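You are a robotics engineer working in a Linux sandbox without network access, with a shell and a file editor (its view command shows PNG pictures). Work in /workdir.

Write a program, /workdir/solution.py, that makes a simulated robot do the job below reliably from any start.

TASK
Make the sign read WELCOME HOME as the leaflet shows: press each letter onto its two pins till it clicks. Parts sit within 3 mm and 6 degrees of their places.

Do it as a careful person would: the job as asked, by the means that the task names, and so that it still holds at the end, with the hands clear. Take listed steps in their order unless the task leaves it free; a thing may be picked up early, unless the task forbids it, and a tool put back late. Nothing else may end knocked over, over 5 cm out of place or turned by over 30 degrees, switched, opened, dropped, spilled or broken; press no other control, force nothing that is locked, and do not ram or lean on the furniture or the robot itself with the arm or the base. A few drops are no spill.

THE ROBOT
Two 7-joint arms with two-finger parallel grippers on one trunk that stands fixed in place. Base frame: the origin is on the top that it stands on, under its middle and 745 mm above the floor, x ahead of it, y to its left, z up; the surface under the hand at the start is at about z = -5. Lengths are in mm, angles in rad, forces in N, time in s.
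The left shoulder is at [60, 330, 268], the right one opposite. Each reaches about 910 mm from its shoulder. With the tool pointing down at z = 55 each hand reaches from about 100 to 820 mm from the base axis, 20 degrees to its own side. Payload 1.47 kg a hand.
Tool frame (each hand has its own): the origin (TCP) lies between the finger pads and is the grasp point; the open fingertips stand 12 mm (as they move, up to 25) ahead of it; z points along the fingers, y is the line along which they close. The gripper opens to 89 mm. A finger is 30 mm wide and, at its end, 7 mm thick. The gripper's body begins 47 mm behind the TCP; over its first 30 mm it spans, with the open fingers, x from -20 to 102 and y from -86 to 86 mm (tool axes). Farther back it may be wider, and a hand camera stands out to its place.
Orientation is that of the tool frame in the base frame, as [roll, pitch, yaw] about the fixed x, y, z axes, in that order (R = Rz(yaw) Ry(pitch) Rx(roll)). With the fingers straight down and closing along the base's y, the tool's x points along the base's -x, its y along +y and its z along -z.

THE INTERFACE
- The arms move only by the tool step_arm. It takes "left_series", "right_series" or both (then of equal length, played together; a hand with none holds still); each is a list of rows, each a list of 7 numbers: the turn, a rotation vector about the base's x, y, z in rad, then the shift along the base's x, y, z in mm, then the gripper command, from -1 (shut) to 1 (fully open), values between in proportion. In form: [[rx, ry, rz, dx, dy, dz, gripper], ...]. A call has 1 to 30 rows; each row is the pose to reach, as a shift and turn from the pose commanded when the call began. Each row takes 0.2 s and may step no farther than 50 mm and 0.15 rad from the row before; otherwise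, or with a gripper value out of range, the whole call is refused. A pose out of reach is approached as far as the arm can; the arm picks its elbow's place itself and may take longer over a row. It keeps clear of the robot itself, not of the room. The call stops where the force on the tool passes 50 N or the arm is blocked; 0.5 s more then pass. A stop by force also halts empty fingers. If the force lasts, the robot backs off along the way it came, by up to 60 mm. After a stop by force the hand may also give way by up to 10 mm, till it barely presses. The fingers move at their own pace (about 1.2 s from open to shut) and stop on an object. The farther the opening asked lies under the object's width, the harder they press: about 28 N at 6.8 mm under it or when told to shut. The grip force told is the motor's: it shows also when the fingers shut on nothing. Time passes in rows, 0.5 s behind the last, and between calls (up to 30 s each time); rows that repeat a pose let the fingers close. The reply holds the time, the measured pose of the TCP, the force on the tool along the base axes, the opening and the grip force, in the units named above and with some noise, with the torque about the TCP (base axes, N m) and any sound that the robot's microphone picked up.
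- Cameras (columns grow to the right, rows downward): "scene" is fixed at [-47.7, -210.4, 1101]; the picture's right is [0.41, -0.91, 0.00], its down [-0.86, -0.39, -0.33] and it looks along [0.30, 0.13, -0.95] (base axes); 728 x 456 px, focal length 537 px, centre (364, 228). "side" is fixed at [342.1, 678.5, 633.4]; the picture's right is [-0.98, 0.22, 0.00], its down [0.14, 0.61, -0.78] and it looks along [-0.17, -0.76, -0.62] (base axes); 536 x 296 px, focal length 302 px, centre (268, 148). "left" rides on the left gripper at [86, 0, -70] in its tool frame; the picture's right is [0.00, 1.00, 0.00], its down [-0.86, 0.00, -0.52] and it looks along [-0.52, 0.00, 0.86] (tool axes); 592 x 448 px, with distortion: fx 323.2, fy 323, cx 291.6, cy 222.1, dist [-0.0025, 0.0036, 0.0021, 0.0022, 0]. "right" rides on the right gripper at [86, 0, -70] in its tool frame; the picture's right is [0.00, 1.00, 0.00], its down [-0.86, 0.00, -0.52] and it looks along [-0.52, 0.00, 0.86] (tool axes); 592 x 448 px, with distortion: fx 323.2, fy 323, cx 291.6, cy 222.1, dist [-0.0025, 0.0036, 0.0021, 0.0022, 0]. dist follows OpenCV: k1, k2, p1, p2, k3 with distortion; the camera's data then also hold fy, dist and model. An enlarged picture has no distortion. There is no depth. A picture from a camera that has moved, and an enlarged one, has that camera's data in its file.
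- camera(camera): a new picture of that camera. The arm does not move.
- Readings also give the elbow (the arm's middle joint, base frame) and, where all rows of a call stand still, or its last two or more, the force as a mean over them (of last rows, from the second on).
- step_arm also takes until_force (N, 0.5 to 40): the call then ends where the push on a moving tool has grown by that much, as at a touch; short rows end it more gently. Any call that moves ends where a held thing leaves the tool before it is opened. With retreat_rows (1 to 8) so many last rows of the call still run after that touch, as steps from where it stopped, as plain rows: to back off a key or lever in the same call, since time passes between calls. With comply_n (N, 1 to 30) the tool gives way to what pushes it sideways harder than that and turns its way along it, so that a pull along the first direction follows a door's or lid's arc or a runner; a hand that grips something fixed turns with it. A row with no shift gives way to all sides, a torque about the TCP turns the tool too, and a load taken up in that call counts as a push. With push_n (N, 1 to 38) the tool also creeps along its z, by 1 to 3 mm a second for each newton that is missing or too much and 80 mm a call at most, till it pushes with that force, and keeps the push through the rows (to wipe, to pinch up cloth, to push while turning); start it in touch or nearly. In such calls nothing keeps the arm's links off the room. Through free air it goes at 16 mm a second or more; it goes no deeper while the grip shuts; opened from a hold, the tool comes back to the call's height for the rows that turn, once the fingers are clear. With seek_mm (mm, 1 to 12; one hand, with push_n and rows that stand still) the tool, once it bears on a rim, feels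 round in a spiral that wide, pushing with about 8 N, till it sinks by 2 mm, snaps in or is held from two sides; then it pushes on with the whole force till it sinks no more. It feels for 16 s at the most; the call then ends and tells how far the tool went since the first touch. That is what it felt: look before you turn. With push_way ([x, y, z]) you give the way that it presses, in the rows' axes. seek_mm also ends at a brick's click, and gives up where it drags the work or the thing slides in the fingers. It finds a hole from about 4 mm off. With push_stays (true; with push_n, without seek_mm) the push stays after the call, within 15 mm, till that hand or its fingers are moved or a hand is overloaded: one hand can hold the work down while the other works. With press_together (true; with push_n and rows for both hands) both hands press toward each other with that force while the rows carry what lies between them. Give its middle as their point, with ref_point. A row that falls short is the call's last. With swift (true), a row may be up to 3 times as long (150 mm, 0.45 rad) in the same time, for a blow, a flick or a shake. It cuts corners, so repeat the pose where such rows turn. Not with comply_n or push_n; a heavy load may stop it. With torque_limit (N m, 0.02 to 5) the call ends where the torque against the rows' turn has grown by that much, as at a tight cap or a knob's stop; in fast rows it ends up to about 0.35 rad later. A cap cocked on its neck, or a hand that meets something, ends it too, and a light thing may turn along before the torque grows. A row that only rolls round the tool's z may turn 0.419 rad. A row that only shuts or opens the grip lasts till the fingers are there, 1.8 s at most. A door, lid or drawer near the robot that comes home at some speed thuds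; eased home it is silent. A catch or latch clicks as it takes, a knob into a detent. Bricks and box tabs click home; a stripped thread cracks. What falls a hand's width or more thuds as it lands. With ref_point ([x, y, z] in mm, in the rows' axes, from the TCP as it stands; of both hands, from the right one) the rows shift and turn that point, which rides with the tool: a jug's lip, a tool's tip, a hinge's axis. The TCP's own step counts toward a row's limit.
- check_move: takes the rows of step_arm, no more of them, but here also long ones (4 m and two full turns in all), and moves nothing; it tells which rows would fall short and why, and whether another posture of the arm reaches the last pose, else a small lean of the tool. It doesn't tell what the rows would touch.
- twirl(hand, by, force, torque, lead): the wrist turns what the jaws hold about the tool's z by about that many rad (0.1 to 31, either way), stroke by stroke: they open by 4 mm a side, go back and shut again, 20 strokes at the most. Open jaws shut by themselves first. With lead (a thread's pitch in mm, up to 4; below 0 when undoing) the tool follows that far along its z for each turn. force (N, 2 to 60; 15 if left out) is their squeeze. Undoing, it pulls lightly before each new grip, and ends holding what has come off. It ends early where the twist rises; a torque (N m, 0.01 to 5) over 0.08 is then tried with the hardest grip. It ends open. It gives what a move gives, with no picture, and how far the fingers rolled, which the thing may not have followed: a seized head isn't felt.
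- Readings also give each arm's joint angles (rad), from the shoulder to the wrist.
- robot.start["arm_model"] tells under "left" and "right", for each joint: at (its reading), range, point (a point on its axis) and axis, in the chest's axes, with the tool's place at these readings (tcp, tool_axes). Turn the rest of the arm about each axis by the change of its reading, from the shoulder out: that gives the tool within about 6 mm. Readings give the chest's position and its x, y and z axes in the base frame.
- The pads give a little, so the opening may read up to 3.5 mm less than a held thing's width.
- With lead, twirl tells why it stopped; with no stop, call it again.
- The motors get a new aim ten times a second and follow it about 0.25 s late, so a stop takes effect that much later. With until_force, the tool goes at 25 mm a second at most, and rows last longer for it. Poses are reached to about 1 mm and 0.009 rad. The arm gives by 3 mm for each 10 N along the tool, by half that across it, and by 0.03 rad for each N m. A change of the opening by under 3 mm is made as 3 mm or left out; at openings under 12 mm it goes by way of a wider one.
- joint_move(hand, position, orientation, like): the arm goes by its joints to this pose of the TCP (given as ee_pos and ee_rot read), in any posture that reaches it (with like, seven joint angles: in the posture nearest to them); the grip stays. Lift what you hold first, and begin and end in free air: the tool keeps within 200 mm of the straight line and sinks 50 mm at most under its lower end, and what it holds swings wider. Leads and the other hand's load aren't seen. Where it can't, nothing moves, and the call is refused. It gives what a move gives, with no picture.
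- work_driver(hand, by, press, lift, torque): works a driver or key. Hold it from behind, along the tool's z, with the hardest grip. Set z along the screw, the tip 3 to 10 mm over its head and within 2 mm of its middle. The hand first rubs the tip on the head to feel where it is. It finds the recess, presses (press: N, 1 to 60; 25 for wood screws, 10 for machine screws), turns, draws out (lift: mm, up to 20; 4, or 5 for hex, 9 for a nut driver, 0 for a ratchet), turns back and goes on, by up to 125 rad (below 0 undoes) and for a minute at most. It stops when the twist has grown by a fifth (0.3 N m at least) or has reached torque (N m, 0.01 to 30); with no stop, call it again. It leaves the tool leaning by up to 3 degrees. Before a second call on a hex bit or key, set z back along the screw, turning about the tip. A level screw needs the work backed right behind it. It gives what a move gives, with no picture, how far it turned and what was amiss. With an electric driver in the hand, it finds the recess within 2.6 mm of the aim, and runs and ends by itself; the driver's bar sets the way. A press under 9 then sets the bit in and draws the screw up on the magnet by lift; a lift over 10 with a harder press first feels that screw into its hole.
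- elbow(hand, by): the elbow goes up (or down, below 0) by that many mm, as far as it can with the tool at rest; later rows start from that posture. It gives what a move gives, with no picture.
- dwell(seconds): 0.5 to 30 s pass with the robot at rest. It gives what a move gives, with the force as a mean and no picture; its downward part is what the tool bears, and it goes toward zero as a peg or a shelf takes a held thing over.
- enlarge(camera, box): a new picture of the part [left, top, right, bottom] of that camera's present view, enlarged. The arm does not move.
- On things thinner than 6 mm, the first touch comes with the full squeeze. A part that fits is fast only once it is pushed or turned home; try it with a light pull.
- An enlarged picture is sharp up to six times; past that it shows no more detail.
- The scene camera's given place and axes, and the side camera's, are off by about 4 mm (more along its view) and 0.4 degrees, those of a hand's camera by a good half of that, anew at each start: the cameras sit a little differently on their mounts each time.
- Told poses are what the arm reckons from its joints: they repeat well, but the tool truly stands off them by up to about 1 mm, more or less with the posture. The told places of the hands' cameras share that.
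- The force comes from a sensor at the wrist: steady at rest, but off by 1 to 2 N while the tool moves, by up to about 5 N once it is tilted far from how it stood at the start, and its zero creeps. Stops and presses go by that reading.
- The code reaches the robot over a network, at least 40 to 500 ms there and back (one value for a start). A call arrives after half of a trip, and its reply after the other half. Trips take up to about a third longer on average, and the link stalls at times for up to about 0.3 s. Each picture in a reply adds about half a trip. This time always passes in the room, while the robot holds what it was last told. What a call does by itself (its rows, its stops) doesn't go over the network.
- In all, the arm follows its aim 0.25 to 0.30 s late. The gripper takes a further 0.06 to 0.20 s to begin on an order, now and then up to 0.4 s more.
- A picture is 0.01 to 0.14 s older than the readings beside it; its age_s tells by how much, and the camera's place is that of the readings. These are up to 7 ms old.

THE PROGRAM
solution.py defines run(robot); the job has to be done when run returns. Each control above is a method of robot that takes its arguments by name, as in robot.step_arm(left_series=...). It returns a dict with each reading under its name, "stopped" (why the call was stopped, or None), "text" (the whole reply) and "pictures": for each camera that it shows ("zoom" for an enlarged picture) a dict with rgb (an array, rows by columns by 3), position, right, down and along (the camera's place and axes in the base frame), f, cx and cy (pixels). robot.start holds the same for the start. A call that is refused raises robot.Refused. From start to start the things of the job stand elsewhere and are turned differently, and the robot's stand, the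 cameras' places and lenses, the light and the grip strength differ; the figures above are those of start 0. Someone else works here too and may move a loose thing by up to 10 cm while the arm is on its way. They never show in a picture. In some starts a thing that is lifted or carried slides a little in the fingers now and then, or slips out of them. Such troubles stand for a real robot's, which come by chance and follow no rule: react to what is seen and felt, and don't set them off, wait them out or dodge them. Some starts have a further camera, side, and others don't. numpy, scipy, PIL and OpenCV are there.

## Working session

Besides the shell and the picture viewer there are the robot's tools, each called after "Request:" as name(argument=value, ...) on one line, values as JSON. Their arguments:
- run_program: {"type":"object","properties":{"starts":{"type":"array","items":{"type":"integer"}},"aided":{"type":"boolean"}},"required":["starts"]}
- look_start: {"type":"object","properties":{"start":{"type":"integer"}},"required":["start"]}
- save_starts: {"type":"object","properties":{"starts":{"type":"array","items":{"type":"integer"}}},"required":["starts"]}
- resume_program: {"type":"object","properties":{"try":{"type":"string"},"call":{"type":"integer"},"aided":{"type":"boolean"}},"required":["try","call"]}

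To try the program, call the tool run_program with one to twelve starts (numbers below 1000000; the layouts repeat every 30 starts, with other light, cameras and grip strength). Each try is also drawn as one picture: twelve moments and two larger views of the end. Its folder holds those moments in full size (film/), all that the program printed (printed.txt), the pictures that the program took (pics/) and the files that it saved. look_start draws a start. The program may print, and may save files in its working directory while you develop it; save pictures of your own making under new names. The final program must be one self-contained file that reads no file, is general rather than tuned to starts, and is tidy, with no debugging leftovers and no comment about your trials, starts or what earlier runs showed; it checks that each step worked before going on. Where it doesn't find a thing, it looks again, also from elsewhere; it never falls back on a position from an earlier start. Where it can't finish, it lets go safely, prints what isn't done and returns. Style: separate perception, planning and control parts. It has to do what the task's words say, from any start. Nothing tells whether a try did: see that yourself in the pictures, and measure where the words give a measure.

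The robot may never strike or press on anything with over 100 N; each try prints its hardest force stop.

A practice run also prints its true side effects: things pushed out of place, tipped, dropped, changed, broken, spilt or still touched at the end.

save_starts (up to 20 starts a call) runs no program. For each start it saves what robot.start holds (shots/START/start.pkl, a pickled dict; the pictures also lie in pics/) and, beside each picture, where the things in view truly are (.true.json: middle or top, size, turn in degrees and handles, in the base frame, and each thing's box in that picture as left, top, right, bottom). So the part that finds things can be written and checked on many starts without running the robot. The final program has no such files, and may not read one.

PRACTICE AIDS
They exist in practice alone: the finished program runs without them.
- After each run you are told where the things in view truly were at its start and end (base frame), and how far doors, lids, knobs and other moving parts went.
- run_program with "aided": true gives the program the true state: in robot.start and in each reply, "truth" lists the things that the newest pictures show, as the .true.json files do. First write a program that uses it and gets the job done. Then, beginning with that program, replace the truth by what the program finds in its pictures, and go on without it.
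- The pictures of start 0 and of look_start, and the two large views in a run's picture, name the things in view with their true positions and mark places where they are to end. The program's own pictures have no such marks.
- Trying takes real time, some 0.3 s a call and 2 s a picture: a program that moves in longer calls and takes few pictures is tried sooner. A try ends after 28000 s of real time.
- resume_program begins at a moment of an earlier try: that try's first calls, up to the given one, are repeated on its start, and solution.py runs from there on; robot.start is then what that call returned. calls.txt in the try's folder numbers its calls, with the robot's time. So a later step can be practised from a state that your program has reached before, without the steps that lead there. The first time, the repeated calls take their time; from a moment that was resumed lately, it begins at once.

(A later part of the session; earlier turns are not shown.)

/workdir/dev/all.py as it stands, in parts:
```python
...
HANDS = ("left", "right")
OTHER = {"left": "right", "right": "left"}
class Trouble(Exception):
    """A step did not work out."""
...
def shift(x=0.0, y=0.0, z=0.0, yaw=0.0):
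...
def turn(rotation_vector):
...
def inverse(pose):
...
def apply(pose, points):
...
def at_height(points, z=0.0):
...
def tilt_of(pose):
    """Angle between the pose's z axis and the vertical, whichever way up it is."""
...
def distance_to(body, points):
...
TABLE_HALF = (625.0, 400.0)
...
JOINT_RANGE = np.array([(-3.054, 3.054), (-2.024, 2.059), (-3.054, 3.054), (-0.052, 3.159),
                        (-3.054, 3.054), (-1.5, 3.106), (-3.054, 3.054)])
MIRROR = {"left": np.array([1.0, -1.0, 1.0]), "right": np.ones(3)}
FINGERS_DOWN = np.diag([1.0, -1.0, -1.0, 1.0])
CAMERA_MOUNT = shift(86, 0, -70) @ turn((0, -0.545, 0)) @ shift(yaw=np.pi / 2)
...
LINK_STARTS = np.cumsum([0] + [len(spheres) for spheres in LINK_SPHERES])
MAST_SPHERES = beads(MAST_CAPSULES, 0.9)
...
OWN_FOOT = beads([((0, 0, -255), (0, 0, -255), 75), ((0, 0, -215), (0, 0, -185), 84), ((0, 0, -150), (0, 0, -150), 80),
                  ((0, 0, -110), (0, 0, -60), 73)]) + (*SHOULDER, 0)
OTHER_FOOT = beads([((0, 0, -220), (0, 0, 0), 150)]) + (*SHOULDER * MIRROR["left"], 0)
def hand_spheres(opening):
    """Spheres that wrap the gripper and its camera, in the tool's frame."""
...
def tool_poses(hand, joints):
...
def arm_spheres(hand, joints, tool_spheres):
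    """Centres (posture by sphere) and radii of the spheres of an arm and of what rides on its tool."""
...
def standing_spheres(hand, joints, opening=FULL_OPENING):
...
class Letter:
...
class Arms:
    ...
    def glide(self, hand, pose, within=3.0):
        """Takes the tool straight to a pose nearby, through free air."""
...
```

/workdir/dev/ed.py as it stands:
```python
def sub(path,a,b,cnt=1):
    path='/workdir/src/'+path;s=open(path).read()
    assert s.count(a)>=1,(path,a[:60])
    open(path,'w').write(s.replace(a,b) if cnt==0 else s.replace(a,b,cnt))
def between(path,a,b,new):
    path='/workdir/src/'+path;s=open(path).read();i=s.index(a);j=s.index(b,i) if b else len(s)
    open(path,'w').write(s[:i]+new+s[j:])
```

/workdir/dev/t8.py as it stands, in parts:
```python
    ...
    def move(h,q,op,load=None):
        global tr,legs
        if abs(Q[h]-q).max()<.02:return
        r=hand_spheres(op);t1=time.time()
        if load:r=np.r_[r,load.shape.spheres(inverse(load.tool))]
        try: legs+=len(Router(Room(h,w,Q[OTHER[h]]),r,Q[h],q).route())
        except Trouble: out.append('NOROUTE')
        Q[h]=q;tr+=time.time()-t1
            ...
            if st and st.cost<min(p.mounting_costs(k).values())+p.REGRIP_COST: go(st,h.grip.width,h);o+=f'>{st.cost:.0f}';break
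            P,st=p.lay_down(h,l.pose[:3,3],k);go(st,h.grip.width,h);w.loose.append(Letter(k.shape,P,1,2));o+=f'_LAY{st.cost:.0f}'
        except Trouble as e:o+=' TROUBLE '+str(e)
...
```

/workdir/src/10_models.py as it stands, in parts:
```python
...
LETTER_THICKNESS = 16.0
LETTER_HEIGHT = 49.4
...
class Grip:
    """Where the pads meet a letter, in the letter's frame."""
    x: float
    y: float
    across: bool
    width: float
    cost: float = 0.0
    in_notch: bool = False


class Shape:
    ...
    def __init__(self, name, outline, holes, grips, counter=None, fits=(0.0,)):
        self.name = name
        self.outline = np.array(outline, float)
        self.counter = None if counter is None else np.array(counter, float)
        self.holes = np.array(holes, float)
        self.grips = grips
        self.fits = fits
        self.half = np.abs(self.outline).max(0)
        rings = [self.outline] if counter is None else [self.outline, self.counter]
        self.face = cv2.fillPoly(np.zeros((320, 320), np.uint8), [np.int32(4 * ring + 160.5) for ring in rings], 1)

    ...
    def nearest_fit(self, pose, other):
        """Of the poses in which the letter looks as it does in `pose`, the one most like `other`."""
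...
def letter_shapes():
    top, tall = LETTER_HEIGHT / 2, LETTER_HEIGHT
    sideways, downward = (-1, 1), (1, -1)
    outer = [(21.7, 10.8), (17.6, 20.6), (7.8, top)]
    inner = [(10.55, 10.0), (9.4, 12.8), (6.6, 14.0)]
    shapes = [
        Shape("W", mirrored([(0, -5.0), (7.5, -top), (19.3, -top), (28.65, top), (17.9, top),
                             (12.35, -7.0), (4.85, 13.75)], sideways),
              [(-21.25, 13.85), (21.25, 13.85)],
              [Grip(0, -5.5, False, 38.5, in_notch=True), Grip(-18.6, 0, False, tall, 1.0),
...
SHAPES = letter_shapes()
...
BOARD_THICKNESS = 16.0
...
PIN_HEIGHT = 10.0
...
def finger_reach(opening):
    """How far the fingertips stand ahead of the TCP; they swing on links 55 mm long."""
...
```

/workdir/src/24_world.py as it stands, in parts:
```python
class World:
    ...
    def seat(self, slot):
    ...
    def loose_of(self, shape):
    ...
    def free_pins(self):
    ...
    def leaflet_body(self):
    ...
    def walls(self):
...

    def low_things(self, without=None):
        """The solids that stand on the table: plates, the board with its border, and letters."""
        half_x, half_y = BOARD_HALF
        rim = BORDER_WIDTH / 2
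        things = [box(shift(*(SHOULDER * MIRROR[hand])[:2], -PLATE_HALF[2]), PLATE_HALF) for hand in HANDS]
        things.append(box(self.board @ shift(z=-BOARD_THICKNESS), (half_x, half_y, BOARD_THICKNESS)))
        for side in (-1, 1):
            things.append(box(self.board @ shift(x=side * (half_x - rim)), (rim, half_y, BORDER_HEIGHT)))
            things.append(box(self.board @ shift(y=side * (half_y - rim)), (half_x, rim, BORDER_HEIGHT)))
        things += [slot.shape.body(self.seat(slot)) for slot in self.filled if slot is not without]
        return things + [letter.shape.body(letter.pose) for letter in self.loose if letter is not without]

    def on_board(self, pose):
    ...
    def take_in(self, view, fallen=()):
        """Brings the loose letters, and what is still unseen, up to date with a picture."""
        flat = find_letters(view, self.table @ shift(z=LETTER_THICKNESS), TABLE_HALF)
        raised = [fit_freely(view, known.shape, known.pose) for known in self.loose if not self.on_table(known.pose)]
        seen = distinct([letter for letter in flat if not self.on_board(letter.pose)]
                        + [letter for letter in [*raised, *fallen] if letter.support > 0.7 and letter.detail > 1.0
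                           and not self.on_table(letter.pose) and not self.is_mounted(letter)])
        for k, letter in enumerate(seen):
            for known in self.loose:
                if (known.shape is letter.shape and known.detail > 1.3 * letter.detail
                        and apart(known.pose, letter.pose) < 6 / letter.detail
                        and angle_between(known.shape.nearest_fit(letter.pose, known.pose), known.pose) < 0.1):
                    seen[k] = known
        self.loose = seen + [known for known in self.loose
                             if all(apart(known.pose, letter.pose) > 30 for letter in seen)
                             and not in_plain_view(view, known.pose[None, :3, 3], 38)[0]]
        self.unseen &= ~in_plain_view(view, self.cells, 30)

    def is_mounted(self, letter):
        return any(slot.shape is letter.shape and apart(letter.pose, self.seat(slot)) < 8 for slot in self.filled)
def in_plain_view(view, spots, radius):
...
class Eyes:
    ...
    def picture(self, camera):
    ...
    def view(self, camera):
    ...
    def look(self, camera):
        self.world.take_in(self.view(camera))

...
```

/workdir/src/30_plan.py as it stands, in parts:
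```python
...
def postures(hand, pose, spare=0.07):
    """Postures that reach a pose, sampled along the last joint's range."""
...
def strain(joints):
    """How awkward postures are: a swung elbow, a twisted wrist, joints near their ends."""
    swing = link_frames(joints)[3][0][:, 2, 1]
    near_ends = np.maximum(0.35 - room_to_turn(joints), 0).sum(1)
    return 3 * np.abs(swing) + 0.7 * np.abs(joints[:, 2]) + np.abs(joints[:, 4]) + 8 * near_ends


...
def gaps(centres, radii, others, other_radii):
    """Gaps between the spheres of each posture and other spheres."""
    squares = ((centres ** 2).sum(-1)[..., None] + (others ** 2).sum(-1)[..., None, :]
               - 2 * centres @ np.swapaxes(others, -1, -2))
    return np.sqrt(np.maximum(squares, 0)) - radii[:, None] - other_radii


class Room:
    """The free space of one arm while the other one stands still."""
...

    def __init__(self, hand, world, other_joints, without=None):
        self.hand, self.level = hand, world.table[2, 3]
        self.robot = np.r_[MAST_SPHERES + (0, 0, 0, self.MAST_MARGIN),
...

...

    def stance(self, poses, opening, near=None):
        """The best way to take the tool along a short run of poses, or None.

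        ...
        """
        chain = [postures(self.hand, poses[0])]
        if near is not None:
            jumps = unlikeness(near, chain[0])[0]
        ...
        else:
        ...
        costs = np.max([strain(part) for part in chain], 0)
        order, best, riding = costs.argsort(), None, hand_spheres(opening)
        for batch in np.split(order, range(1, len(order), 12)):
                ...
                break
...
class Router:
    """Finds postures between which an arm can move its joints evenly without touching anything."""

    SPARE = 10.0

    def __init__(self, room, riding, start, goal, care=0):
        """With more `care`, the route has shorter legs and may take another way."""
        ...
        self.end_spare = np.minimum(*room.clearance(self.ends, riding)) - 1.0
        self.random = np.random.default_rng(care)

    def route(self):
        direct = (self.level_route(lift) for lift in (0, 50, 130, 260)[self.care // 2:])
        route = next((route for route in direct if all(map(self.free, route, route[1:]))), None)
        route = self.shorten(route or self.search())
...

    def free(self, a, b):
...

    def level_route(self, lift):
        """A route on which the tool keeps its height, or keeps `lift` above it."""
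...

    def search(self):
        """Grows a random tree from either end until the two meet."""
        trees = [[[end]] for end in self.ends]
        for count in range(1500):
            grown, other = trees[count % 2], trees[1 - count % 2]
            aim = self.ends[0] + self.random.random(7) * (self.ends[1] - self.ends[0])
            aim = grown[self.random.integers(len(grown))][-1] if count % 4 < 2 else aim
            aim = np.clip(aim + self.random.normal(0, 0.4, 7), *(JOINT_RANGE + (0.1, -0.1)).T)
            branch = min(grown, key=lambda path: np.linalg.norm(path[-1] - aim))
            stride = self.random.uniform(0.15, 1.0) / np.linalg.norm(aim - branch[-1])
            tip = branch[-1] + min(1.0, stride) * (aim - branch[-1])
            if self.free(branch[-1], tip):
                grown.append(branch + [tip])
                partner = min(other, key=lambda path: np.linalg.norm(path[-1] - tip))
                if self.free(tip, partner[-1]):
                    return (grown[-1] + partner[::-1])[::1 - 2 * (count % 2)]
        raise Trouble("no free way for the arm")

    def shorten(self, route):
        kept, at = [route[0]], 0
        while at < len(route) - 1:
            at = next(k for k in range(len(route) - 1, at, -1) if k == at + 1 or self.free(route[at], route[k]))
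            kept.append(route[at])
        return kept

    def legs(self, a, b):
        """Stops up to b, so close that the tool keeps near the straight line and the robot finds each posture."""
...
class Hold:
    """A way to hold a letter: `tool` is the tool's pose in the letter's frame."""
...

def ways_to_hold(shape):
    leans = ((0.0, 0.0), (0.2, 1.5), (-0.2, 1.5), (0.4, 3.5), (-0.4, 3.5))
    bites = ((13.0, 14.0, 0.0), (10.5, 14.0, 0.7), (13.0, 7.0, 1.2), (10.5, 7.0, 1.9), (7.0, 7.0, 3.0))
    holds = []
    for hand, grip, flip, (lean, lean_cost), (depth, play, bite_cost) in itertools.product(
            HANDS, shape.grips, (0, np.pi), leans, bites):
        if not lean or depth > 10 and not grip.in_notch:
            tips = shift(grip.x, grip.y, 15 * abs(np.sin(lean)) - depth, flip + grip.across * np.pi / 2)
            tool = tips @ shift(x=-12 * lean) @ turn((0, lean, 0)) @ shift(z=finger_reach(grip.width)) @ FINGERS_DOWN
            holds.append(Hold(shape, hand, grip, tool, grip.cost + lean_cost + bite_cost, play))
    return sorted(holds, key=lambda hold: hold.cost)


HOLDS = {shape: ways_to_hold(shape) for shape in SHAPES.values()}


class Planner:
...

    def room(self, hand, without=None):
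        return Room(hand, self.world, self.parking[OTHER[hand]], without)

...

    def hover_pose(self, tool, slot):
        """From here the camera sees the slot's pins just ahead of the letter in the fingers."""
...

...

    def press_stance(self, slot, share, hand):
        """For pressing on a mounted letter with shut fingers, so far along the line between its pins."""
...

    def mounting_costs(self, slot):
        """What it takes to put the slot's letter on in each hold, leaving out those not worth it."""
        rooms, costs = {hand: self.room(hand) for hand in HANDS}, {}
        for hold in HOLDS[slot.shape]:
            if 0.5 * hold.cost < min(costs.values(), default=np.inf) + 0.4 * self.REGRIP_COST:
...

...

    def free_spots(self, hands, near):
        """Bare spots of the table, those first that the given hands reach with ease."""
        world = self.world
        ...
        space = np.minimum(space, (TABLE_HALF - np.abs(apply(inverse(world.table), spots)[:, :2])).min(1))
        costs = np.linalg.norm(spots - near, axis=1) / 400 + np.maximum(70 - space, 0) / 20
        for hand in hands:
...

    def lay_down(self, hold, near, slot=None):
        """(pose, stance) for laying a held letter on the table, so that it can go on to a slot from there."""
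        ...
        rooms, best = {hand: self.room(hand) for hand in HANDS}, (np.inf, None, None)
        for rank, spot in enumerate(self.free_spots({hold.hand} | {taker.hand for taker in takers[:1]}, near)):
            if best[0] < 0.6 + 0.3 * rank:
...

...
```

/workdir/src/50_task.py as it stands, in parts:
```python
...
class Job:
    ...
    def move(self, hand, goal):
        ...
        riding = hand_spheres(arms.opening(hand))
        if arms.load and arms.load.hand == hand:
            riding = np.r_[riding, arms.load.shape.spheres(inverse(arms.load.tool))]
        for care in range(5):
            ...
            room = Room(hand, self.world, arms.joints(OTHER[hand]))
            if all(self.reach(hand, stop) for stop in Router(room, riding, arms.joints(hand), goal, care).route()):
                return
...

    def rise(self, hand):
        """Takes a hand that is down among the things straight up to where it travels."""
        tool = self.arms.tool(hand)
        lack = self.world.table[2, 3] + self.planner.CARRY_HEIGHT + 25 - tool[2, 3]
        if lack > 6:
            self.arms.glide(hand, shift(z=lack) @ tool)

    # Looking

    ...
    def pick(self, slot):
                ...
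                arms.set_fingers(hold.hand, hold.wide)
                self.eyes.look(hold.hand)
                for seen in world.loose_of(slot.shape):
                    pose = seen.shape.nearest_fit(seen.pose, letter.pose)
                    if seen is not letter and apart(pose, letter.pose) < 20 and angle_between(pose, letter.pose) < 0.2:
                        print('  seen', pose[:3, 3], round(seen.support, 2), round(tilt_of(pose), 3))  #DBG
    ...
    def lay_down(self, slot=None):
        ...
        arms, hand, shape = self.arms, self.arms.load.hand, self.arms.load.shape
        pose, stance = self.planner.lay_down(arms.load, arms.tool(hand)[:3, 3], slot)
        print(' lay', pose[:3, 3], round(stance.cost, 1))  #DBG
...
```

View /workdir/dev/m.png

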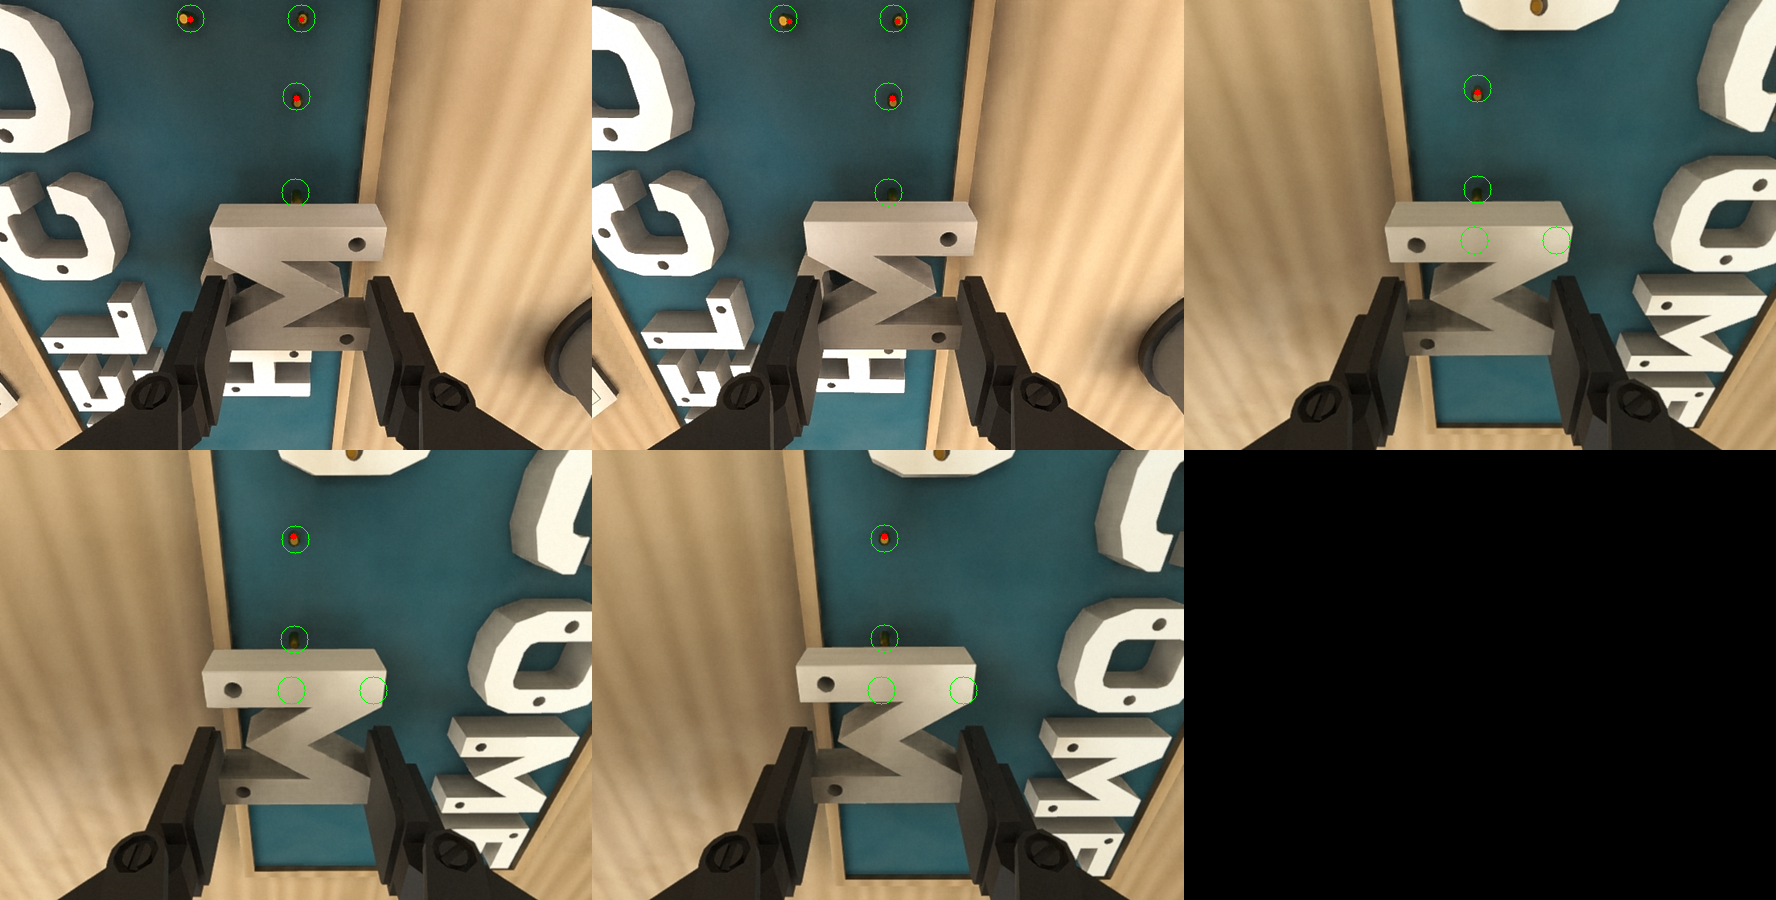

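```bash
cd /workdir/dev && cat > p.py <<'E'
from ed import *
import re
# grips at any angle
sub('10_models.py','''    """Where the pads meet a letter, in the letter's frame."""
    x: float
    y: float
    across: bool
    width: float
    cost: float = 0.0
    in_notch: bool = False
''','''    """Where the pads meet a letter, in the letter's frame. With no yaw, they close on its head and foot."""
    x: float
    y: float
    yaw: float
    width: float
    cost: float = 0.0
    in_notch: bool = False
    firm: bool = True


def corner_grips(outline):
    """Grips across a letter's two diagonals, for drawing it out of a tight spot."""
    grips = []
    for diagonal in ((1, 1.05), (-1, 1.05)):
        low, high = outline[np.argsort(outline @ diagonal)[[0, -1]]]
        grips.append(Grip(*(low + high) / 2, -np.arctan2(*(high - low)), np.linalg.norm(high - low), 3.0, firm=False))
    return grips
''')
sub('10_models.py','self.grips = grips\n','self.grips = grips + corner_grips(self.outline)\n')
s=open('../src/10_models.py').read()
s=re.sub(r'(Grip\([-\d.]+, [-\d.]+), False',r'\1, 0',s);s=re.sub(r'(Grip\([-\d.]+, [-\d.]+), True',r'\1, across',s)
s=s.replace("top, tall = LETTER_HEIGHT / 2, LETTER_HEIGHT","top, tall, across = LETTER_HEIGHT / 2, LETTER_HEIGHT, np.pi / 2")
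open('../src/10_models.py','w').write(s)
between('30_plan.py','def ways_to_hold','HOLDS =','''def ways_to_hold(shape):
    """Each grip with either hand, either way round, more or less aslant, and deep or shallow."""
    slants = [(0.0, 0.0, 0.0)] + [(side * lean, side * offset, cost) for side in (1, -1) for lean, offset, cost
                                  in ((0.2, -2.4, 1.5), (0.4, -4.0, 3.0), (0.5, 4.0, 4.5))]
    bites = ((13.0, 14.0, 0.0), (10.5, 14.0, 0.7), (13.0, 7.0, 1.2), (10.5, 7.0, 1.9), (7.0, 7.0, 3.0))
    holds = []
    for hand, grip, flip, (lean, offset, slant_cost), (depth, play, bite_cost) in itertools.product(
            HANDS, shape.grips, (0, np.pi), slants, bites):
        if not lean or depth > 10 and not grip.in_notch:
            tips = shift(grip.x, grip.y, 15 * abs(np.sin(lean)) - depth, flip + grip.yaw) @ shift(x=offset)
            tool = tips @ turn((0, lean, 0)) @ shift(z=finger_reach(grip.width)) @ FINGERS_DOWN
            holds.append(Hold(shape, hand, grip, tool, grip.cost + slant_cost + bite_cost, play))
    return sorted(holds, key=lambda hold: hold.cost)


''')
# room
between('30_plan.py','    def __init__(self, hand, world, other_joints','    def stance(','''    def __init__(self, hand, world, other_joints, without=()):
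        self.hand, self.level = hand, world.table[2, 3]
        self.robot = np.r_[MAST_SPHERES + (0, 0, 0, self.MAST_MARGIN),
                           standing_spheres(OTHER[hand], other_joints) + (0, 0, 0, self.ARM_MARGIN)]
        self.feet = np.r_[OWN_FOOT, OTHER_FOOT] * (*MIRROR[hand], 1)
        self.leaflet = world.leaflet_body()
        self.walls = np.concatenate(world.walls())
        self.low_things = world.low_things(without)
        self.pin_tops = apply(world.board, world.free_pins() + (0, 0, PIN_HEIGHT - 2.5))

    def clearance(self, joints, riding):
        """For each posture, the room to spare round the arm, and that round the fingertips and their load."""
        centres, radii = arm_spheres(self.hand, joints, riding)

        def links(first, beyond=None):
            part = slice(LINK_STARTS[first], beyond and LINK_STARTS[beyond])
            return centres[:, part], radii[part]

        arm, tips = self.space_round(*links(2))
        to_itself = np.minimum(gaps(*links(5), *links(0, 3)), gaps(*links(7), *links(3, 6))) - self.SELF_MARGIN
        return np.min([arm, to_itself, self.space_to_feet(*links(6))], 0), tips

    def space_to_feet(self, centres, radii):
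        return gaps(centres, radii, self.feet[:, :3], self.feet[:, 3])

    def space_round(self, centres, radii):
        """For each set of spheres, the room to spare round the thick ones, and that round the slim ones."""
        ground = centres[..., 2] - self.level
        low = ground - radii < 80
        points = centres[low]
        to_pins = np.maximum(points[:, None] - self.pin_tops, (-np.inf, -np.inf, 0))
        ground[low] = np.min([ground[low], np.linalg.norm(to_pins, axis=2).min(1, initial=99.0) - 2.5]
                             + [distance_to(thing, points) for thing in self.low_things], 0)
        ground, slim = ground - radii, radii < 10
        spare = [gaps(centres, radii, self.robot[:, :3], self.robot[:, 3]),
                 (distance_to(self.leaflet, centres) - radii).min(1) - self.LEAFLET_MARGIN,
                 ((centres @ self.walls[:, :3].T - self.walls[:, 3]).min(2) - radii).min(1) - self.WALL_MARGIN,
                 ground[:, ~slim].min(1) - self.LINK_MARGIN]
        return np.min(spare, 0), ground[:, slim].min(1) - self.FINGER_MARGIN

    def takes_hand(self, poses, riding):
        """Whether there is room for the hand alone in all of the poses."""
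        spheres = np.array([apply(pose, riding[:, :3]) for pose in poses]), riding[:, 3]
        return self.space_to_feet(*spheres).min() > 0 and np.min(self.space_round(*spheres)) > 0

''')
sub('30_plan.py','''    """Gaps between the spheres of each posture and other spheres."""''','''    """For each set of spheres, the least gap to the other spheres."""''')
sub('30_plan.py','return np.sqrt(np.maximum(squares, 0)) - radii[:, None] - other_radii','return (np.sqrt(np.maximum(squares, 0)) - radii[:, None] - other_radii).min((1, 2))')
sub('30_plan.py','''        chain = [postures(self.hand, poses[0])]
''','''        riding = hand_spheres(opening)
        if not self.takes_hand(poses, riding):
            return None
        chain = [postures(self.hand, poses[0])]
''')
sub('30_plan.py','order, best, riding = costs.argsort(), None, hand_spheres(opening)','order, best = costs.argsort(), None')
sub('24_world.py','def low_things(self, without=None)','def low_things(self, without=())')
sub('24_world.py','if slot is not without]','if slot not in without]')
sub('24_world.py','if letter is not without]','if letter not in without]')
sub('30_plan.py','''    def room(self, hand, without=None):
''','''    def room(self, hand, *without):
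''')
sub('30_plan.py','''        rooms, costs = {hand: self.room(hand) for hand in HANDS}, {}
''','''        rooms, costs = {hand: self.room(hand, *self.world.loose_of(slot.shape)) for hand in HANDS}, {}
''')
between('30_plan.py','    def hover_pose','    def press_stance','''    def hover_pose(self, tool, hold, slot):
        """From here the camera sees the slot's pins just ahead of the letter in the fingers."""
        def slopes(points):
            rays = points - CAMERA_MOUNT[:3, 3]
            return rays[:, 0] / rays[:, 2]

        raised = shift(z=self.CARRY_HEIGHT - BOARD_THICKNESS) @ tool
        eye, tips = (raised @ CAMERA_MOUNT)[:3, 3], apply(self.world.board, slot.pins + (0, 0, PIN_HEIGHT))
        edge = slopes(apply(inverse(hold.tool), at_height(hold.shape.outline, -LETTER_THICKNESS))).max()
        for slope in np.arange(-0.3, -0.05, 0.02):
            ray = raised[:3, :3] @ (slope, 0, 1)
            hover = shift(*(tips.mean(0) - eye - ray * (tips[0, 2] - eye[2]) / ray[2])) @ raised
            if slopes(apply(inverse(hover), tips)).min() > edge + 0.08:
                break
        return hover

    def board_stance(self, room, hold, slot):
        """For putting a held letter on its pins."""
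        if tilt_of(hold.tool) > 0.3 or not hold.grip.firm:
            return None
        tools = [self.world.seat(slot) @ shift(yaw=yaw) @ hold.tool for yaw in slot.shape.fits]
        runs = [[self.hover_pose(tool, hold, slot), shift(z=self.ENTRY_HEIGHT) @ tool, shift(z=3) @ tool] for tool in tools]
        stances = [room.stance(poses, hold.loose) for poses in runs]
        return min(filter(None, stances), key=lambda stance: stance.cost, default=None)

''')
sub('30_plan.py','def free_spots(self, hands, near):','def free_spots(self, hands):')
sub('30_plan.py','those first that the given hands reach with ease','those first that lie near the board and that the hands reach with ease')
sub('30_plan.py','np.linalg.norm(spots - near, axis=1) / 400','np.linalg.norm(spots - world.board[:3, 3], axis=1) / 300')
sub('30_plan.py','def lay_down(self, hold, near, slot=None):','def lay_down(self, hold, slot=None):')
sub('30_plan.py','takers[:1]}, near)):','takers[:1]})):')
sub('50_task.py','self.planner.lay_down(arms.load, arms.tool(hand)[:3, 3], slot)','self.planner.lay_down(arms.load, slot)')
# router
sub('30_plan.py','''    SPARE = 10.0
''','''    SPARE = 10.0
    random = np.random.default_rng(0)
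''')
sub('30_plan.py','''        self.random = np.random.default_rng(care)
''','')
between('30_plan.py','    def search(self)','    def shorten','''    def search(self):
        """Grows a random tree from either end until the two meet."""
        trees = [[[end]] for end in self.ends]
        for count in range(1200):
            grown, other = trees[count % 2], trees[1 - count % 2]
            aim = self.ends[0] + self.random.random(7) * (self.ends[1] - self.ends[0])
            aim = grown[self.random.integers(len(grown))][-1] if count % 4 < 2 else aim
            aim = np.clip(aim + self.random.normal(0, 0.3 + count / 1500, 7), *(JOINT_RANGE + (0.1, -0.1)).T)
            if self.grow(grown, aim, self.random.uniform(0.1, 0.8)):
                while self.grow(other, grown[-1][-1], 0.4):
                    if np.allclose(other[-1][-1], grown[-1][-1]):
                        return (grown[-1] + other[-1][-2::-1])[::1 - 2 * (count % 2)]
        raise Trouble("no free way for the arm")

    def grow(self, tree, aim, stride):
        """Lengthens the tree's nearest branch by a stride toward a posture, if that way is free."""
        branch = tree[np.linalg.norm([path[-1] for path in tree] - aim, axis=1).argmin()]
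        tip = branch[-1] + (aim - branch[-1]) * stride / max(stride, np.linalg.norm(aim - branch[-1]))
        if not self.free(branch[-1], tip):
            return False
        tree.append(branch + [tip])
        return True

''')
# sightings
sub('24_world.py','''        """Brings the loose letters, and what is still unseen, up to date with a picture."""''','''        """Brings the loose letters, and what is still unseen, up to date with a picture.

        Returns the letters that it shows, each with its pose as seen from here.
        """''')
sub('24_world.py','''        for k, letter in enumerate(seen):
''','''        poses = [letter.pose for letter in seen]
        for k, letter in enumerate(seen):
''')
sub('24_world.py','''        self.unseen &= ~in_plain_view(view, self.cells, 30)
''','''        self.unseen &= ~in_plain_view(view, self.cells, 30)
        return dict(zip(seen, poses))
''')
sub('24_world.py','        self.world.take_in(self.view(camera))','        return self.world.take_in(self.view(camera))')
sub('50_task.py','''                self.eyes.look(hold.hand)
                for seen in world.loose_of(slot.shape):
                    pose = seen.shape.nearest_fit(seen.pose, letter.pose)
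                    if seen is not letter and apart''','''                for seen, pose in self.eyes.look(hold.hand).items():
                    pose = seen.shape.nearest_fit(pose, letter.pose)
                    if seen.shape is letter.shape and apart''')
between('50_task.py','    def rise(self','    # Looking','''    def rise(self, hand):
        """Takes a hand that is down among the things back to where it travels; straight up, over the board."""
        tool = self.arms.tool(hand)
        lack = self.world.table[2, 3] + self.planner.CARRY_HEIGHT + 20 - tool[2, 3]
        if lack > 8:
            self.arms.glide(hand, shift(z=lack + 5) @ tool if self.world.on_board(tool) else tool @ shift(z=-lack - 5))

''')
s=open('t8.py').read().replace("p.lay_down(h,l.pose[:3,3],k)","p.lay_down(h,k)").replace(";Q={h:",""";w.loose+={1:[Letter(SHAPES['E'],shift(152,365,15,np.radians(-12)),1,2)]}.get(s,[]);Q={h:""")
open('t8.py','w').write(s)
E
python3 p.py; (python3 t8.py 0 1 2 3 4 5 6 7 8 9 10 11 12 13 14 > a.txt 2>&1 &  python3 t8.py 15 16 17 18 19 20 21 22 23 24 25 26 27 28 29 > b.txt 2>&1; wait); cat a.txt b.txt
```

```text
0 27s route 5s rrt 4 legs 98 | v22, W r7/h2.5>0, E l0>0, L r1>0, C l0>0, O l0>0, M l2>0, E r1/h2.3>2, H r0>1, O r2/h5.3_LAY0 l1>0, M r0>2, E r0/h2.3>5
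1 25s route 3s rrt 3 legs 105 | v22, W l1>0, E r1>0, L l0>1, C l0>2, O l0>3, M l0>5, E l7/h1.5>2, H l0>0, O l2>0, M l6>0, E l8/h5.3_LAY0 l0>0
2 24s route 3s rrt 5 legs 103 | v22, W r5/h3.2>0, E r0>0, L l0/h1.5>0, C l6>0, O l0>0, M r0>0, E l3>0, H r0>0, O r2>0, M r2>0, E l5/h2.3>1
3 31s route 4s rrt 3 legs 131 | v22, W r5/h7.5_LAY0 r1>0, E r1>0, L r5/h2.3>1, C l5>0, O l0>0, M l0>0, E r1>0, H r2/h3.8_LAY0 r0>0, O r4/h2.3>1, M r4/h3.0_LAY1 r0>0, E l1/h1.5>0
4 22s route 3s rrt 2 legs 89 | v22, W r0>0, E r0/h1.5>0, L r1>0, C r0>0, O r1>1, M l0>0, E l4>0, H r0>0, O l2/h3.0_LAY0 l0>0, M r0>0, E l5/h1.5>0
5 19s route 2s rrt 1 legs 95 | v22, W r0>0, E r0>0, L r0/h1.5>0, C l1>0, O r0>0, M l0>0, E r0>0, H r0>0, O r6>0, M r4>0, E l0>0
6 23s route 3s rrt 3 legs 56 | v22, W r0>0, E r0>0, L l4/h1.5>0, C l0/h1.5>0, O r0>0, M l0>0, E l0>0, H l0>0, O r3/h4.5_LAY1 l0>0, M r0>1, E r3>2
7 35s route 10s rrt 4 legs 79 | v22, W r4>0, NOROUTE, NOROUTE, E r7/h1.5>0, L r0>0, C l0>0, O l0>0, M r0>0, E l2/h4.5_LAY1 l1>0, H l6/h1.5>1, O r1>0, M l1>0, E l2/h5.3_LAY0 l1>0
8 25s route 2s rrt 2 legs 64 | v22, W r3/h5.0_LAY0 l0>1, E l0>0, L r2/h1.5>1, C l1>0, O l0>0, M l0>0, E r0>0, H r0>0, O r4>0, M r0>0, E r1>0
9 40s route 13s rrt 8 legs 86 | v22, W r0>0, E r1>0, L r0>0, C l4/h1.5>0, O r0>0, M r0>0, E r1>0, H l5>0, O r1/h4.5_LAY3 l1>0, M l5>0, E r5>1
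10 24s route 3s rrt 2 legs 150 | v22, W r4>0, E r0>0, L r0>0, C l0>0, O l2>0, M r2>1, E l2>0, H l5>1, O r5/h2.3>0, M l5>0, E r5/h2.3>1
11 26s route 3s rrt 1 legs 121 | v22, W r0>0, E r2>0, L r0>1, C l0>0, O l1>0, M r0>2, E r0/h1.5>3, H l0>0, O r5/h1.5>3, M r1/h2.5>4, E r6>10
12 20s route 2s rrt 0 legs 80 | v22, W r1>0, E r0>0, L r0>0, C r0>0, O r5>0, M r0>0, E r0>0, H l0>0, O l6>0, M l0>0, E l0/h1.5>0
13 37s route 9s rrt 6 legs 166 | v22, W r2>0, E r5/h1.5>0, L l2/h1.5>0, C l6>0, O r1/h1.5>0, M r4>1, E l6/h1.5>0, H l0>1, O-hidden, M r3/h2.5>0, E l5/h2.3>1
14 22s route 2s rrt 1 legs 68 | v22, W r5>0, E r0>0, L r1>0, C r0>0, O r0>0, M l1>0, E r0>1, H l0>0, O r4/h3.0_LAY0 l0>0, M r1>1, E l0>0
15 20s route 3s rrt 2 legs 67 | v22, W r0>0, E l0>0, L r0>0, C r0>0, O l0>0, M r0>0, E r0>0, H l5/h2.3>0, O r1>1, M r0>2, E r2/h1.5>2
16 22s route 3s rrt 2 legs 90 | v22, W r1>2, E l0>0, L r0>1, C r0>0, O l0>0, M l0>0, E r3/h1.5>0, H r1>0, O r6/h1.5>0, M l0>0, E l3/h2.3>1
17 25s route 3s rrt 2 legs 97 | v22, W r2>0, E l0>0, L r0>0, C r0>0, O l5/h1.5>0, M r0>0, E l1>0, H l5/h1.5>0, O r4/h5.3_LAY2 r0>0, M l0>0, E l2/h5.3_LAY1 l0>0
18 24s route 3s rrt 1 legs 95 | v22, W r0>0, E r0>0, L l0>0, C l5/h2.3>1, O l2>0, M r0>0, E l4>0, H l1>0, O r4>0, M r1/h2.5>1, E r1/h4.5_LAY0 r0>0
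19 21s route 3s rrt 2 legs 73 | v22, W r2>0, E r0>0, L r0>0, C r0>0, O l0>0, M r0>0, E r0>0, H l0>0, O r0>0, M l4>0, E l5/h1.5>0
20 21s route 3s rrt 3 legs 127 | v22, W r5>0, E l0>0, L r0>0, C r0>0, O l4>0, M r0>0, E r1>1, H r4>0, O r4>0, M l4>0, E l0/h2.3>0
21 22s route 3s rrt 2 legs 70 | v22, W r4>0, E r0>0, L r0>0, C l0/h1.5>0, O r0>0, M r0>0, E r0>0, H l2>0, O l0>0, M l0>0, E r5/h4.5_LAY0 l0>0
22 20s route 3s rrt 0 legs 93 | v22, W r1>0, E l0>0, L l0>0, C r0>0, O r1>0, M l0>0, E r0>0, H l0>0, O r4>0, M r0>1, E l4>0
23 21s route 3s rrt 5 legs 111 | v22, W r0>0, E r0>0, L l2>0, C l0>0, O r1>0, M r0>0, E l0>0, H l5>0, O l1/h1.5>0, M r6>0, E r5>0
24 22s route 3s rrt 4 legs 99 | v22, W r5>0, E r1>0, L r0>0, C r3>0, O r0>0, M r2/h1.5>1, E l7/h1.5>0, H l0>0, O r0>0, M l5/h1.5>0, E-hidden
25 25s route 3s rrt 1 legs 144 | v22, W r2>5, E r0>4, L r0/h1.5>2, C l0>0, O l0>0, M l4>0, E l0>1, H l1>0, O l5>0, M r5>1, E r1>0
26 23s route 3s rrt 1 legs 107 | v22, W r4>0, E r0>0, L r4>0, C l0>0, O r0>0, M l0>0, E l0>0, H r0>0, O r0/h1.5>0, M r6/h2.5>1, E r1>2
27 26s route 3s rrt 1 legs 52 | v22, W r2>0, E r0>0, L r0>0, C l0>0, O r0>0, M l0>0, E r0>0, H r2>0, O l0>0, M r1>2, E l2/h3.8_LAY0 l0>0
28 35s route 9s rrt 3 legs 116 | v22, W r0>0, E l0>0, L r0>0, C l2/h4.5_LAY1 r1>0, O l0>0, M l0>0, E l4>0, H r0>0, O l0>0, M r6/h4.5_LAY1 r0>0, E r5/h2.3>1
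29 21s route 3s rrt 0 legs 90 | v22, W r4>0, E r0>0, L r0>0, C l4>0, O r0>0, M l0>0, E l1>0, H r1>0, O r0>0, M r0>0, E l2>1
```

```bash
cd /workdir/dev && cat > p.py <<'E'
from ed import *
sub('30_plan.py','''        direct = (self.level_route(lift) for lift in (0, 50, 130, 260)[self.care // 2:])
''','''        direct = (self.level_route(lift, taut) for lift in (0, 40, 120, 260)[self.care // 2:] for taut in (0, 1, 0.5, 1.6))
''')
between('30_plan.py','    def level_route','    def search','''    def level_route(self, lift, taut):
        """A route on which the tool keeps `lift` above its height, on the joints' arc or pulled `taut` toward its chord."""
        shares = np.linspace(0, 1, 6)[slice(None) if lift else slice(1, -1), None]
        between = self.ends[0] + shares * (self.ends[1] - self.ends[0])
        first, last = tool_poses(self.room.hand, self.ends)[:, :3, 3]
        route = [self.ends[0]]
        for joints, pose, on_chord in zip(between, tool_poses(self.room.hand, between), first + shares * (last - first)):
            pose[:3, 3] += (on_chord - pose[:3, 3]) * (taut, taut, 1) + (0, 0, lift)
            options = postures(self.room.hand, pose)
            jumps = np.linalg.norm(options - joints, axis=1)
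            route.append(options[jumps.argmin()] if jumps.min(initial=9.0) < 0.5 + lift / 200 + taut / 2 else joints)
        return route + [self.ends[1]]

''')
s=open('t8.py').read().replace("        try: legs+=len(Router(Room(h,w,Q[OTHER[h]]),r,Q[h],q).route())\n","""        try:
            R=[Q[h]]+Router(Room(h,w,Q[OTHER[h]]),r,Q[h],q,**(dict(laden=bool(load)) if 'laden' in Router.__init__.__code__.co_varnames else {})).route();legs+=len(R)-1
            if load:
                TP=tool_poses(h,np.concatenate([np.linspace(a,b,12) for a,b in zip(R,R[1:])]));P=TP[:,:3,3];e=(TABLE_HALF-abs(apply(inverse(w.table),P)[:,:2])).min();ti=np.arccos(-TP[:,2,2].max())
                if P[:,2].max()>130 or e<40 or ti>.6: out.append(f'[z{P[:,2].max():.0f} e{e:.0f} t{ti:.1f} n{len(R)}]')
""")
open('t8.py','w').write(s)
E
python3 p.py; (python3 t8.py 0 1 2 3 4 5 6 7 > a.txt 2>&1 &  python3 t8.py 8 9 10 11 12 13 14 15  > b.txt 2>&1; wait); cat a.txt b.txt
```

```text
0 27s route 3s rrt 0 legs 99 | v22, [z130 e284 t0.6 n15], W r7/h2.5>0, E l0>0, L r1>0, [z193 e237 t0.0 n3], C l0>0, O l0>0, M l2>0, E r1/h2.3>2, H r0>1, [z230 e104 t0.5 n9], O r2/h5.3_LAY0 l1>0, M r0>2, E r0/h2.3>5
1 26s route 3s rrt 2 legs 102 | v22, W l1>0, E r1>0, L l0>1, C l0>2, O l0>3, [z610 e89 t1.5 n14], M l0>5, [z126 e182 t0.7 n13], E l7/h1.5>2, H l0>0, O l2>0, [z141 e229 t0.6 n15], M l6>0, E l8/h5.3_LAY0 l0>0
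2 24s route 4s rrt 2 legs 98 | v22, [z420 e90 t0.6 n5], W r5/h3.2>0, E r0>0, L l0/h1.5>0, [z168 e184 t0.7 n14], C l6>0, O l0>0, M r0>0, E l3>0, H r0>0, O r2>0, M r2>0, [z421 e176 t1.2 n10], E l5/h2.3>1
3 31s route 4s rrt 1 legs 126 | v22, W r5/h7.5_LAY0 r1>0, E r1>0, [z203 e201 t0.8 n16], L r5/h2.3>1, [z165 e178 t0.7 n13], C l5>0, O l0>0, M l0>0, E r1>0, H r2/h3.8_LAY0 r0>0, [z148 e168 t0.8 n15], O r4/h2.3>1, [z203 e152 t0.4 n4], M r4/h3.0_LAY1 r0>0, E l1/h1.5>0
4 21s route 3s rrt 0 legs 89 | v22, W r0>0, E r0/h1.5>0, L r1>0, C r0>0, O r1>1, M l0>0, [z231 e250 t0.8 n11], E l4>0, H r0>0, O l2/h3.0_LAY0 l0>0, M r0>0, [z225 e250 t0.8 n12], E l5/h1.5>0
5 19s route 2s rrt 0 legs 96 | v22, W r0>0, E r0>0, L r0/h1.5>0, C l1>0, O r0>0, M l0>0, E r0>0, H r0>0, [z141 e249 t0.6 n14], O r6>0, [z146 e178 t0.7 n14], M r4>0, E l0>0
6 24s route 3s rrt 0 legs 57 | v22, W r0>0, E r0>0, L l4/h1.5>0, C l0/h1.5>0, O r0>0, M l0>0, E l0>0, H l0>0, O r3/h4.5_LAY1 l0>0, M r0>1, E r3>2
7 39s route 11s rrt 3 legs 118 | v22, W r4>0, NOROUTE, E r7/h1.5>0, L r0>0, C l0>0, O l0>0, M r0>0, E l2/h4.5_LAY1 l1>0, H l6/h1.5>1, O r1>0, M l1>0, E l2/h5.3_LAY0 l1>0
8 26s route 3s rrt 2 legs 66 | v22, W r3/h5.0_LAY0 l0>1, [z232 e243 t0.3 n3], E l0>0, L r2/h1.5>1, C l1>0, O l0>0, M l0>0, E r0>0, H r0>0, [z142 e151 t0.6 n14], O r4>0, M r0>0, E r1>0
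9 36s route 11s rrt 6 legs 94 | v22, W r0>0, [z870 e-89 t1.6 n6], E r1>0, L r0>0, C l4/h1.5>0, O r0>0, M r0>0, E r1>0, H l5>0, [z308 e-99 t1.9 n11], [z150 e120 t0.3 n5], O r1/h4.5_LAY3 l1>0, [z178 e291 t0.7 n12], M l5>0, E r5>1
10 22s route 3s rrt 0 legs 142 | v22, [z226 e198 t0.8 n11], W r4>0, E r0>0, L r0>0, C l0>0, O l2>0, M r2>1, E l2>0, [z163 e256 t0.7 n14], H l5>1, [z169 e235 t0.7 n12], O r5/h2.3>0, [z151 e223 t0.7 n14], M l5>0, [z333 e250 t0.8 n8], E r5/h2.3>1
11 24s route 3s rrt 0 legs 121 | v22, W r0>0, E r2>0, L r0>1, C l0>0, O l1>0, M r0>2, E r0/h1.5>3, H l0>0, [z382 e120 t1.4 n19], O r5/h1.5>3, [z338 e213 t0.5 n13], M r1/h2.5>4, [z384 e145 t1.4 n20], E r6>10
12 18s route 2s rrt 0 legs 80 | v22, W r1>0, E r0>0, L r0>0, C r0>0, [z146 e194 t0.6 n14], O r5>0, M r0>0, E r0>0, H l0>0, [z169 e215 t0.7 n12], O l6>0, M l0>0, E l0/h1.5>0
13 34s route 9s rrt 3 legs 180 | v22, W r2>0, [z912 e-202 t2.3 n15], E r5/h1.5>0, L l2/h1.5>0, [z213 e138 t0.8 n13], C l6>0, O r1/h1.5>0, [z151 e198 t0.7 n14], M r4>1, [z234 e217 t0.8 n15], E l6/h1.5>0, H l0>1, O-hidden, [z132 e244 t0.6 n16], M r3/h2.5>0, [z253 e260 t0.9 n12], E l5/h2.3>1
14 23s route 2s rrt 0 legs 73 | v22, W r5>0, E r0>0, L r1>0, C r0>0, O r0>0, M l1>0, E r0>1, H l0>0, O r4/h3.0_LAY0 l0>0, M r1>1, E l0>0
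15 20s route 3s rrt 1 legs 67 | v22, W r0>0, E l0>0, L r0>0, C r0>0, O l0>0, M r0>0, E r0>0, [z254 e182 t0.7 n11], H l5/h2.3>0, O r1>1, M r0>2, E r2/h1.5>2
```

```bash
cd /workdir/dev && cat > p.py <<'E'
from ed import *
between('30_plan.py','    SPARE = 10.0','    def level_route','''    SPARE = 10.0
    # Changes of posture that keep an upright tool upright.
    UPRIGHT_MOVES = np.array([(0.5, 0, 0, 0, 0, 0, 0), (0, 0.3, 0, 0, 0, -0.3, 0),
                              (0, 0, 0, 0.3, 0, -0.3, 0), (0, 0, 0, 0, 0, 0, 1.2)])
    random = np.random.default_rng(0)

    def __init__(self, room, riding, start, goal, laden=False, care=0):
        """A `laden` tool stays low over the table if it can. With more `care`, the route has shorter legs."""
        self.room, self.riding, self.ends, self.care = room, riding, np.array([start, goal]), care
        self.end_spare = np.minimum(*room.clearance(self.ends, riding)) - 1.0
        self.leeway = max(0.0, room.straying(self.ends).max() + 15) if laden else np.inf

    def route(self):
        direct = (self.level_route(lift, taut) for lift in (0, 40, 110, 260)[self.care // 2:] for taut in (0, 1, 0.5, 1.6))
        route = next((route for route in direct if all(map(self.free, route, route[1:]))), None)
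        for freedom in (0.03, 0.15, 0.4):
            route = route or self.search(freedom)
            if route:
                route = self.shorten(route)
                return [stop for a, b in zip(route, route[1:]) for stop in self.legs(a, b)]
            self.leeway = 3 * self.leeway + 120
        raise Trouble("no free way for the arm")

    def free(self, a, b):
        count = 2 + int(np.abs(b - a) @ (60, 60, 40, 40, 20, 20, 8))
        steps = np.linspace(a, b, count)
        if self.room.straying(steps).max() > self.leeway:
            return False
        for joints in (steps[::-8], steps):
            away = np.linalg.norm(joints[:, None] - self.ends, axis=2)
            needed = np.minimum(self.SPARE, (self.end_spare + 25 * away).min(1))
            if (np.minimum(*self.room.clearance(joints, self.riding)) < needed).any():
                return False
        return True

''')
between('30_plan.py','    def search(self)','    def grow','''    def search(self, freedom):
        """Grows a random tree from either end until the two meet; the more `freedom`, the more the tool may tilt."""
        trees = [[[end]] for end in self.ends]
        for count in range(700):
            grown, other = trees[count % 2], trees[1 - count % 2]
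            aim = self.ends[0] + self.random.random() * (self.ends[1] - self.ends[0])
            aim = grown[self.random.integers(len(grown))][-1] if count % 4 < 2 else aim
            aim = aim + self.random.normal(size=4) @ self.UPRIGHT_MOVES + self.random.normal(0, freedom, 7)
            if self.grow(grown, np.clip(aim, *(JOINT_RANGE + (0.1, -0.1)).T), self.random.uniform(0.1, 0.9)):
                while self.grow(other, grown[-1][-1], 0.4):
                    if np.allclose(other[-1][-1], grown[-1][-1]):
                        return (grown[-1] + other[-1][-2::-1])[::1 - 2 * (count % 2)]
        return None

''')
sub('30_plan.py','''    def takes_hand(''','''    def straying(self, joints):
        """For each posture, how far the tool is from the low space over the table in which letters are carried."""
        places = apply(self.to_table, tool_poses(self.hand, joints)[:, :3, 3])
        return np.maximum(places[:, 2] - 200, 4 * (np.abs(places[:, :2]) + 70 - TABLE_HALF).max(1))

    def takes_hand(''')
sub('30_plan.py','self.hand, self.level = hand, world.table[2, 3]','self.hand, self.level, self.to_table = hand, world.table[2, 3], inverse(world.table)')
sub('30_plan.py','+ np.abs(joints[:, 4]) + 8','+ 2 * np.abs(joints[:, 4]) + 8')
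sub('50_task.py','''        if arms.load and arms.load.hand == hand:
''','''        laden = arms.load is not None and arms.load.hand == hand
        if laden:
''')
sub('50_task.py','arms.joints(hand), goal, care)','arms.joints(hand), goal, laden, care)')
E
python3 p.py; (python3 t8.py 0 1 2 3 4 5 6 7 8 9 10 11 12 13 14 > a.txt 2>&1 &  python3 t8.py 15 16 17 18 19 20 21 22 23 24 25 26 27 28 29 > b.txt 2>&1; wait); cat a.txt b.txt | sed -E 's/ [A-Z] [lr][0-3]>[0-2],?//g'
```

```text
0 31s route 3s rrt 0 legs 68 | v22, W r2/h6.0_LAY0 r0>0, [z185 e238 t0.0 n4], E r1/h2.3>2, [z186 e105 t0.5 n10], O r2/h5.3_LAY0 l1>0, E r1/h2.3_LAY0 r1/h1.5>3
Traceback (most recent call last):
  File "/workdir/dev/t8.py", line 25, in <module>
    pins=apply(w.board,w.free_pins());st=p.viewpoints(pins.mean(0),pins,np.ones(22),270)[0];go(st,88.9);out.append(f'v{p.room(st.hand).sees(st.joints,pins).sum()}')
                                                                                            ~~^^^^^^^^^
  File "/workdir/dev/t8.py", line 24, in go
    def go(st,op,load=None): move(OTHER[st.hand],p.parking[OTHER[st.hand]],60);move(st.hand,st.joints,op,load)
                             ~~~~^^^^^^^^^^^^^^^^^^^^^^^^^^^^^^^^^^^^^^^^^^^^^
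  File "/workdir/dev/t8.py", line 18, in move
    R=[Q[h]]+Router(Room(h,w,Q[OTHER[h]]),r,Q[h],q,**(dict(laden=bool(load)) if 'laden' in Router.__init__.__code__.co_varnames else {})).route();legs+=len(R)-1
             ~~~~~~~~~~~~~~~~~~~~~~~~~~~~~~~~~~~~~~~~~~~~~~~~~~~~~~~~~~~~~~~~~~~~~~~~~~~~~~~~~~~~~~~~~~~~~~~~~~~~~~~~~~~~~~~~~~~~~~~~~~~~~~~~~~^^
  File "/workdir/dev/all.py", line 1251, in route
    route = route or self.search(freedom)
                     ~~~~~~~~~~~^^^^^^^^^
TypeError: cnt() takes 1 positional argument but 2 were given
15 22s route 2s rrt 0 legs 48 | v22, H l2/h5.3_LAY0 l0>0, E r2/h1.5>3
Traceback (most recent call last):
  File "/workdir/dev/t8.py", line 34, in <module>
    if st and st.cost<min(p.mounting_costs(k).values())+p.REGRIP_COST: go(st,h.grip.width,h);o+=f'>{st.cost:.0f}';break
                                                                       ~~^^^^^^^^^^^^^^^^^^^
  File "/workdir/dev/t8.py", line 24, in go
    def go(st,op,load=None): move(OTHER[st.hand],p.parking[OTHER[st.hand]],60);move(st.hand,st.joints,op,load)
                                                                               ~~~~^^^^^^^^^^^^^^^^^^^^^^^^^^^
  File "/workdir/dev/t8.py", line 18, in move
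    R=[Q[h]]+Router(Room(h,w,Q[OTHER[h]]),r,Q[h],q,**(dict(laden=bool(load)) if 'laden' in Router.__init__.__code__.co_varnames else {})).route();legs+=len(R)-1
             ~~~~~~~~~~~~~~~~~~~~~~~~~~~~~~~~~~~~~~~~~~~~~~~~~~~~~~~~~~~~~~~~~~~~~~~~~~~~~~~~~~~~~~~~~~~~~~~~~~~~~~~~~~~~~~~~~~~~~~~~~~~~~~~~~~^^
  File "/workdir/dev/all.py", line 1251, in route
    route = route or self.search(freedom)
                     ~~~~~~~~~~~^^^^^^^^^
TypeError: cnt() takes 1 positional argument but 2 were given
```

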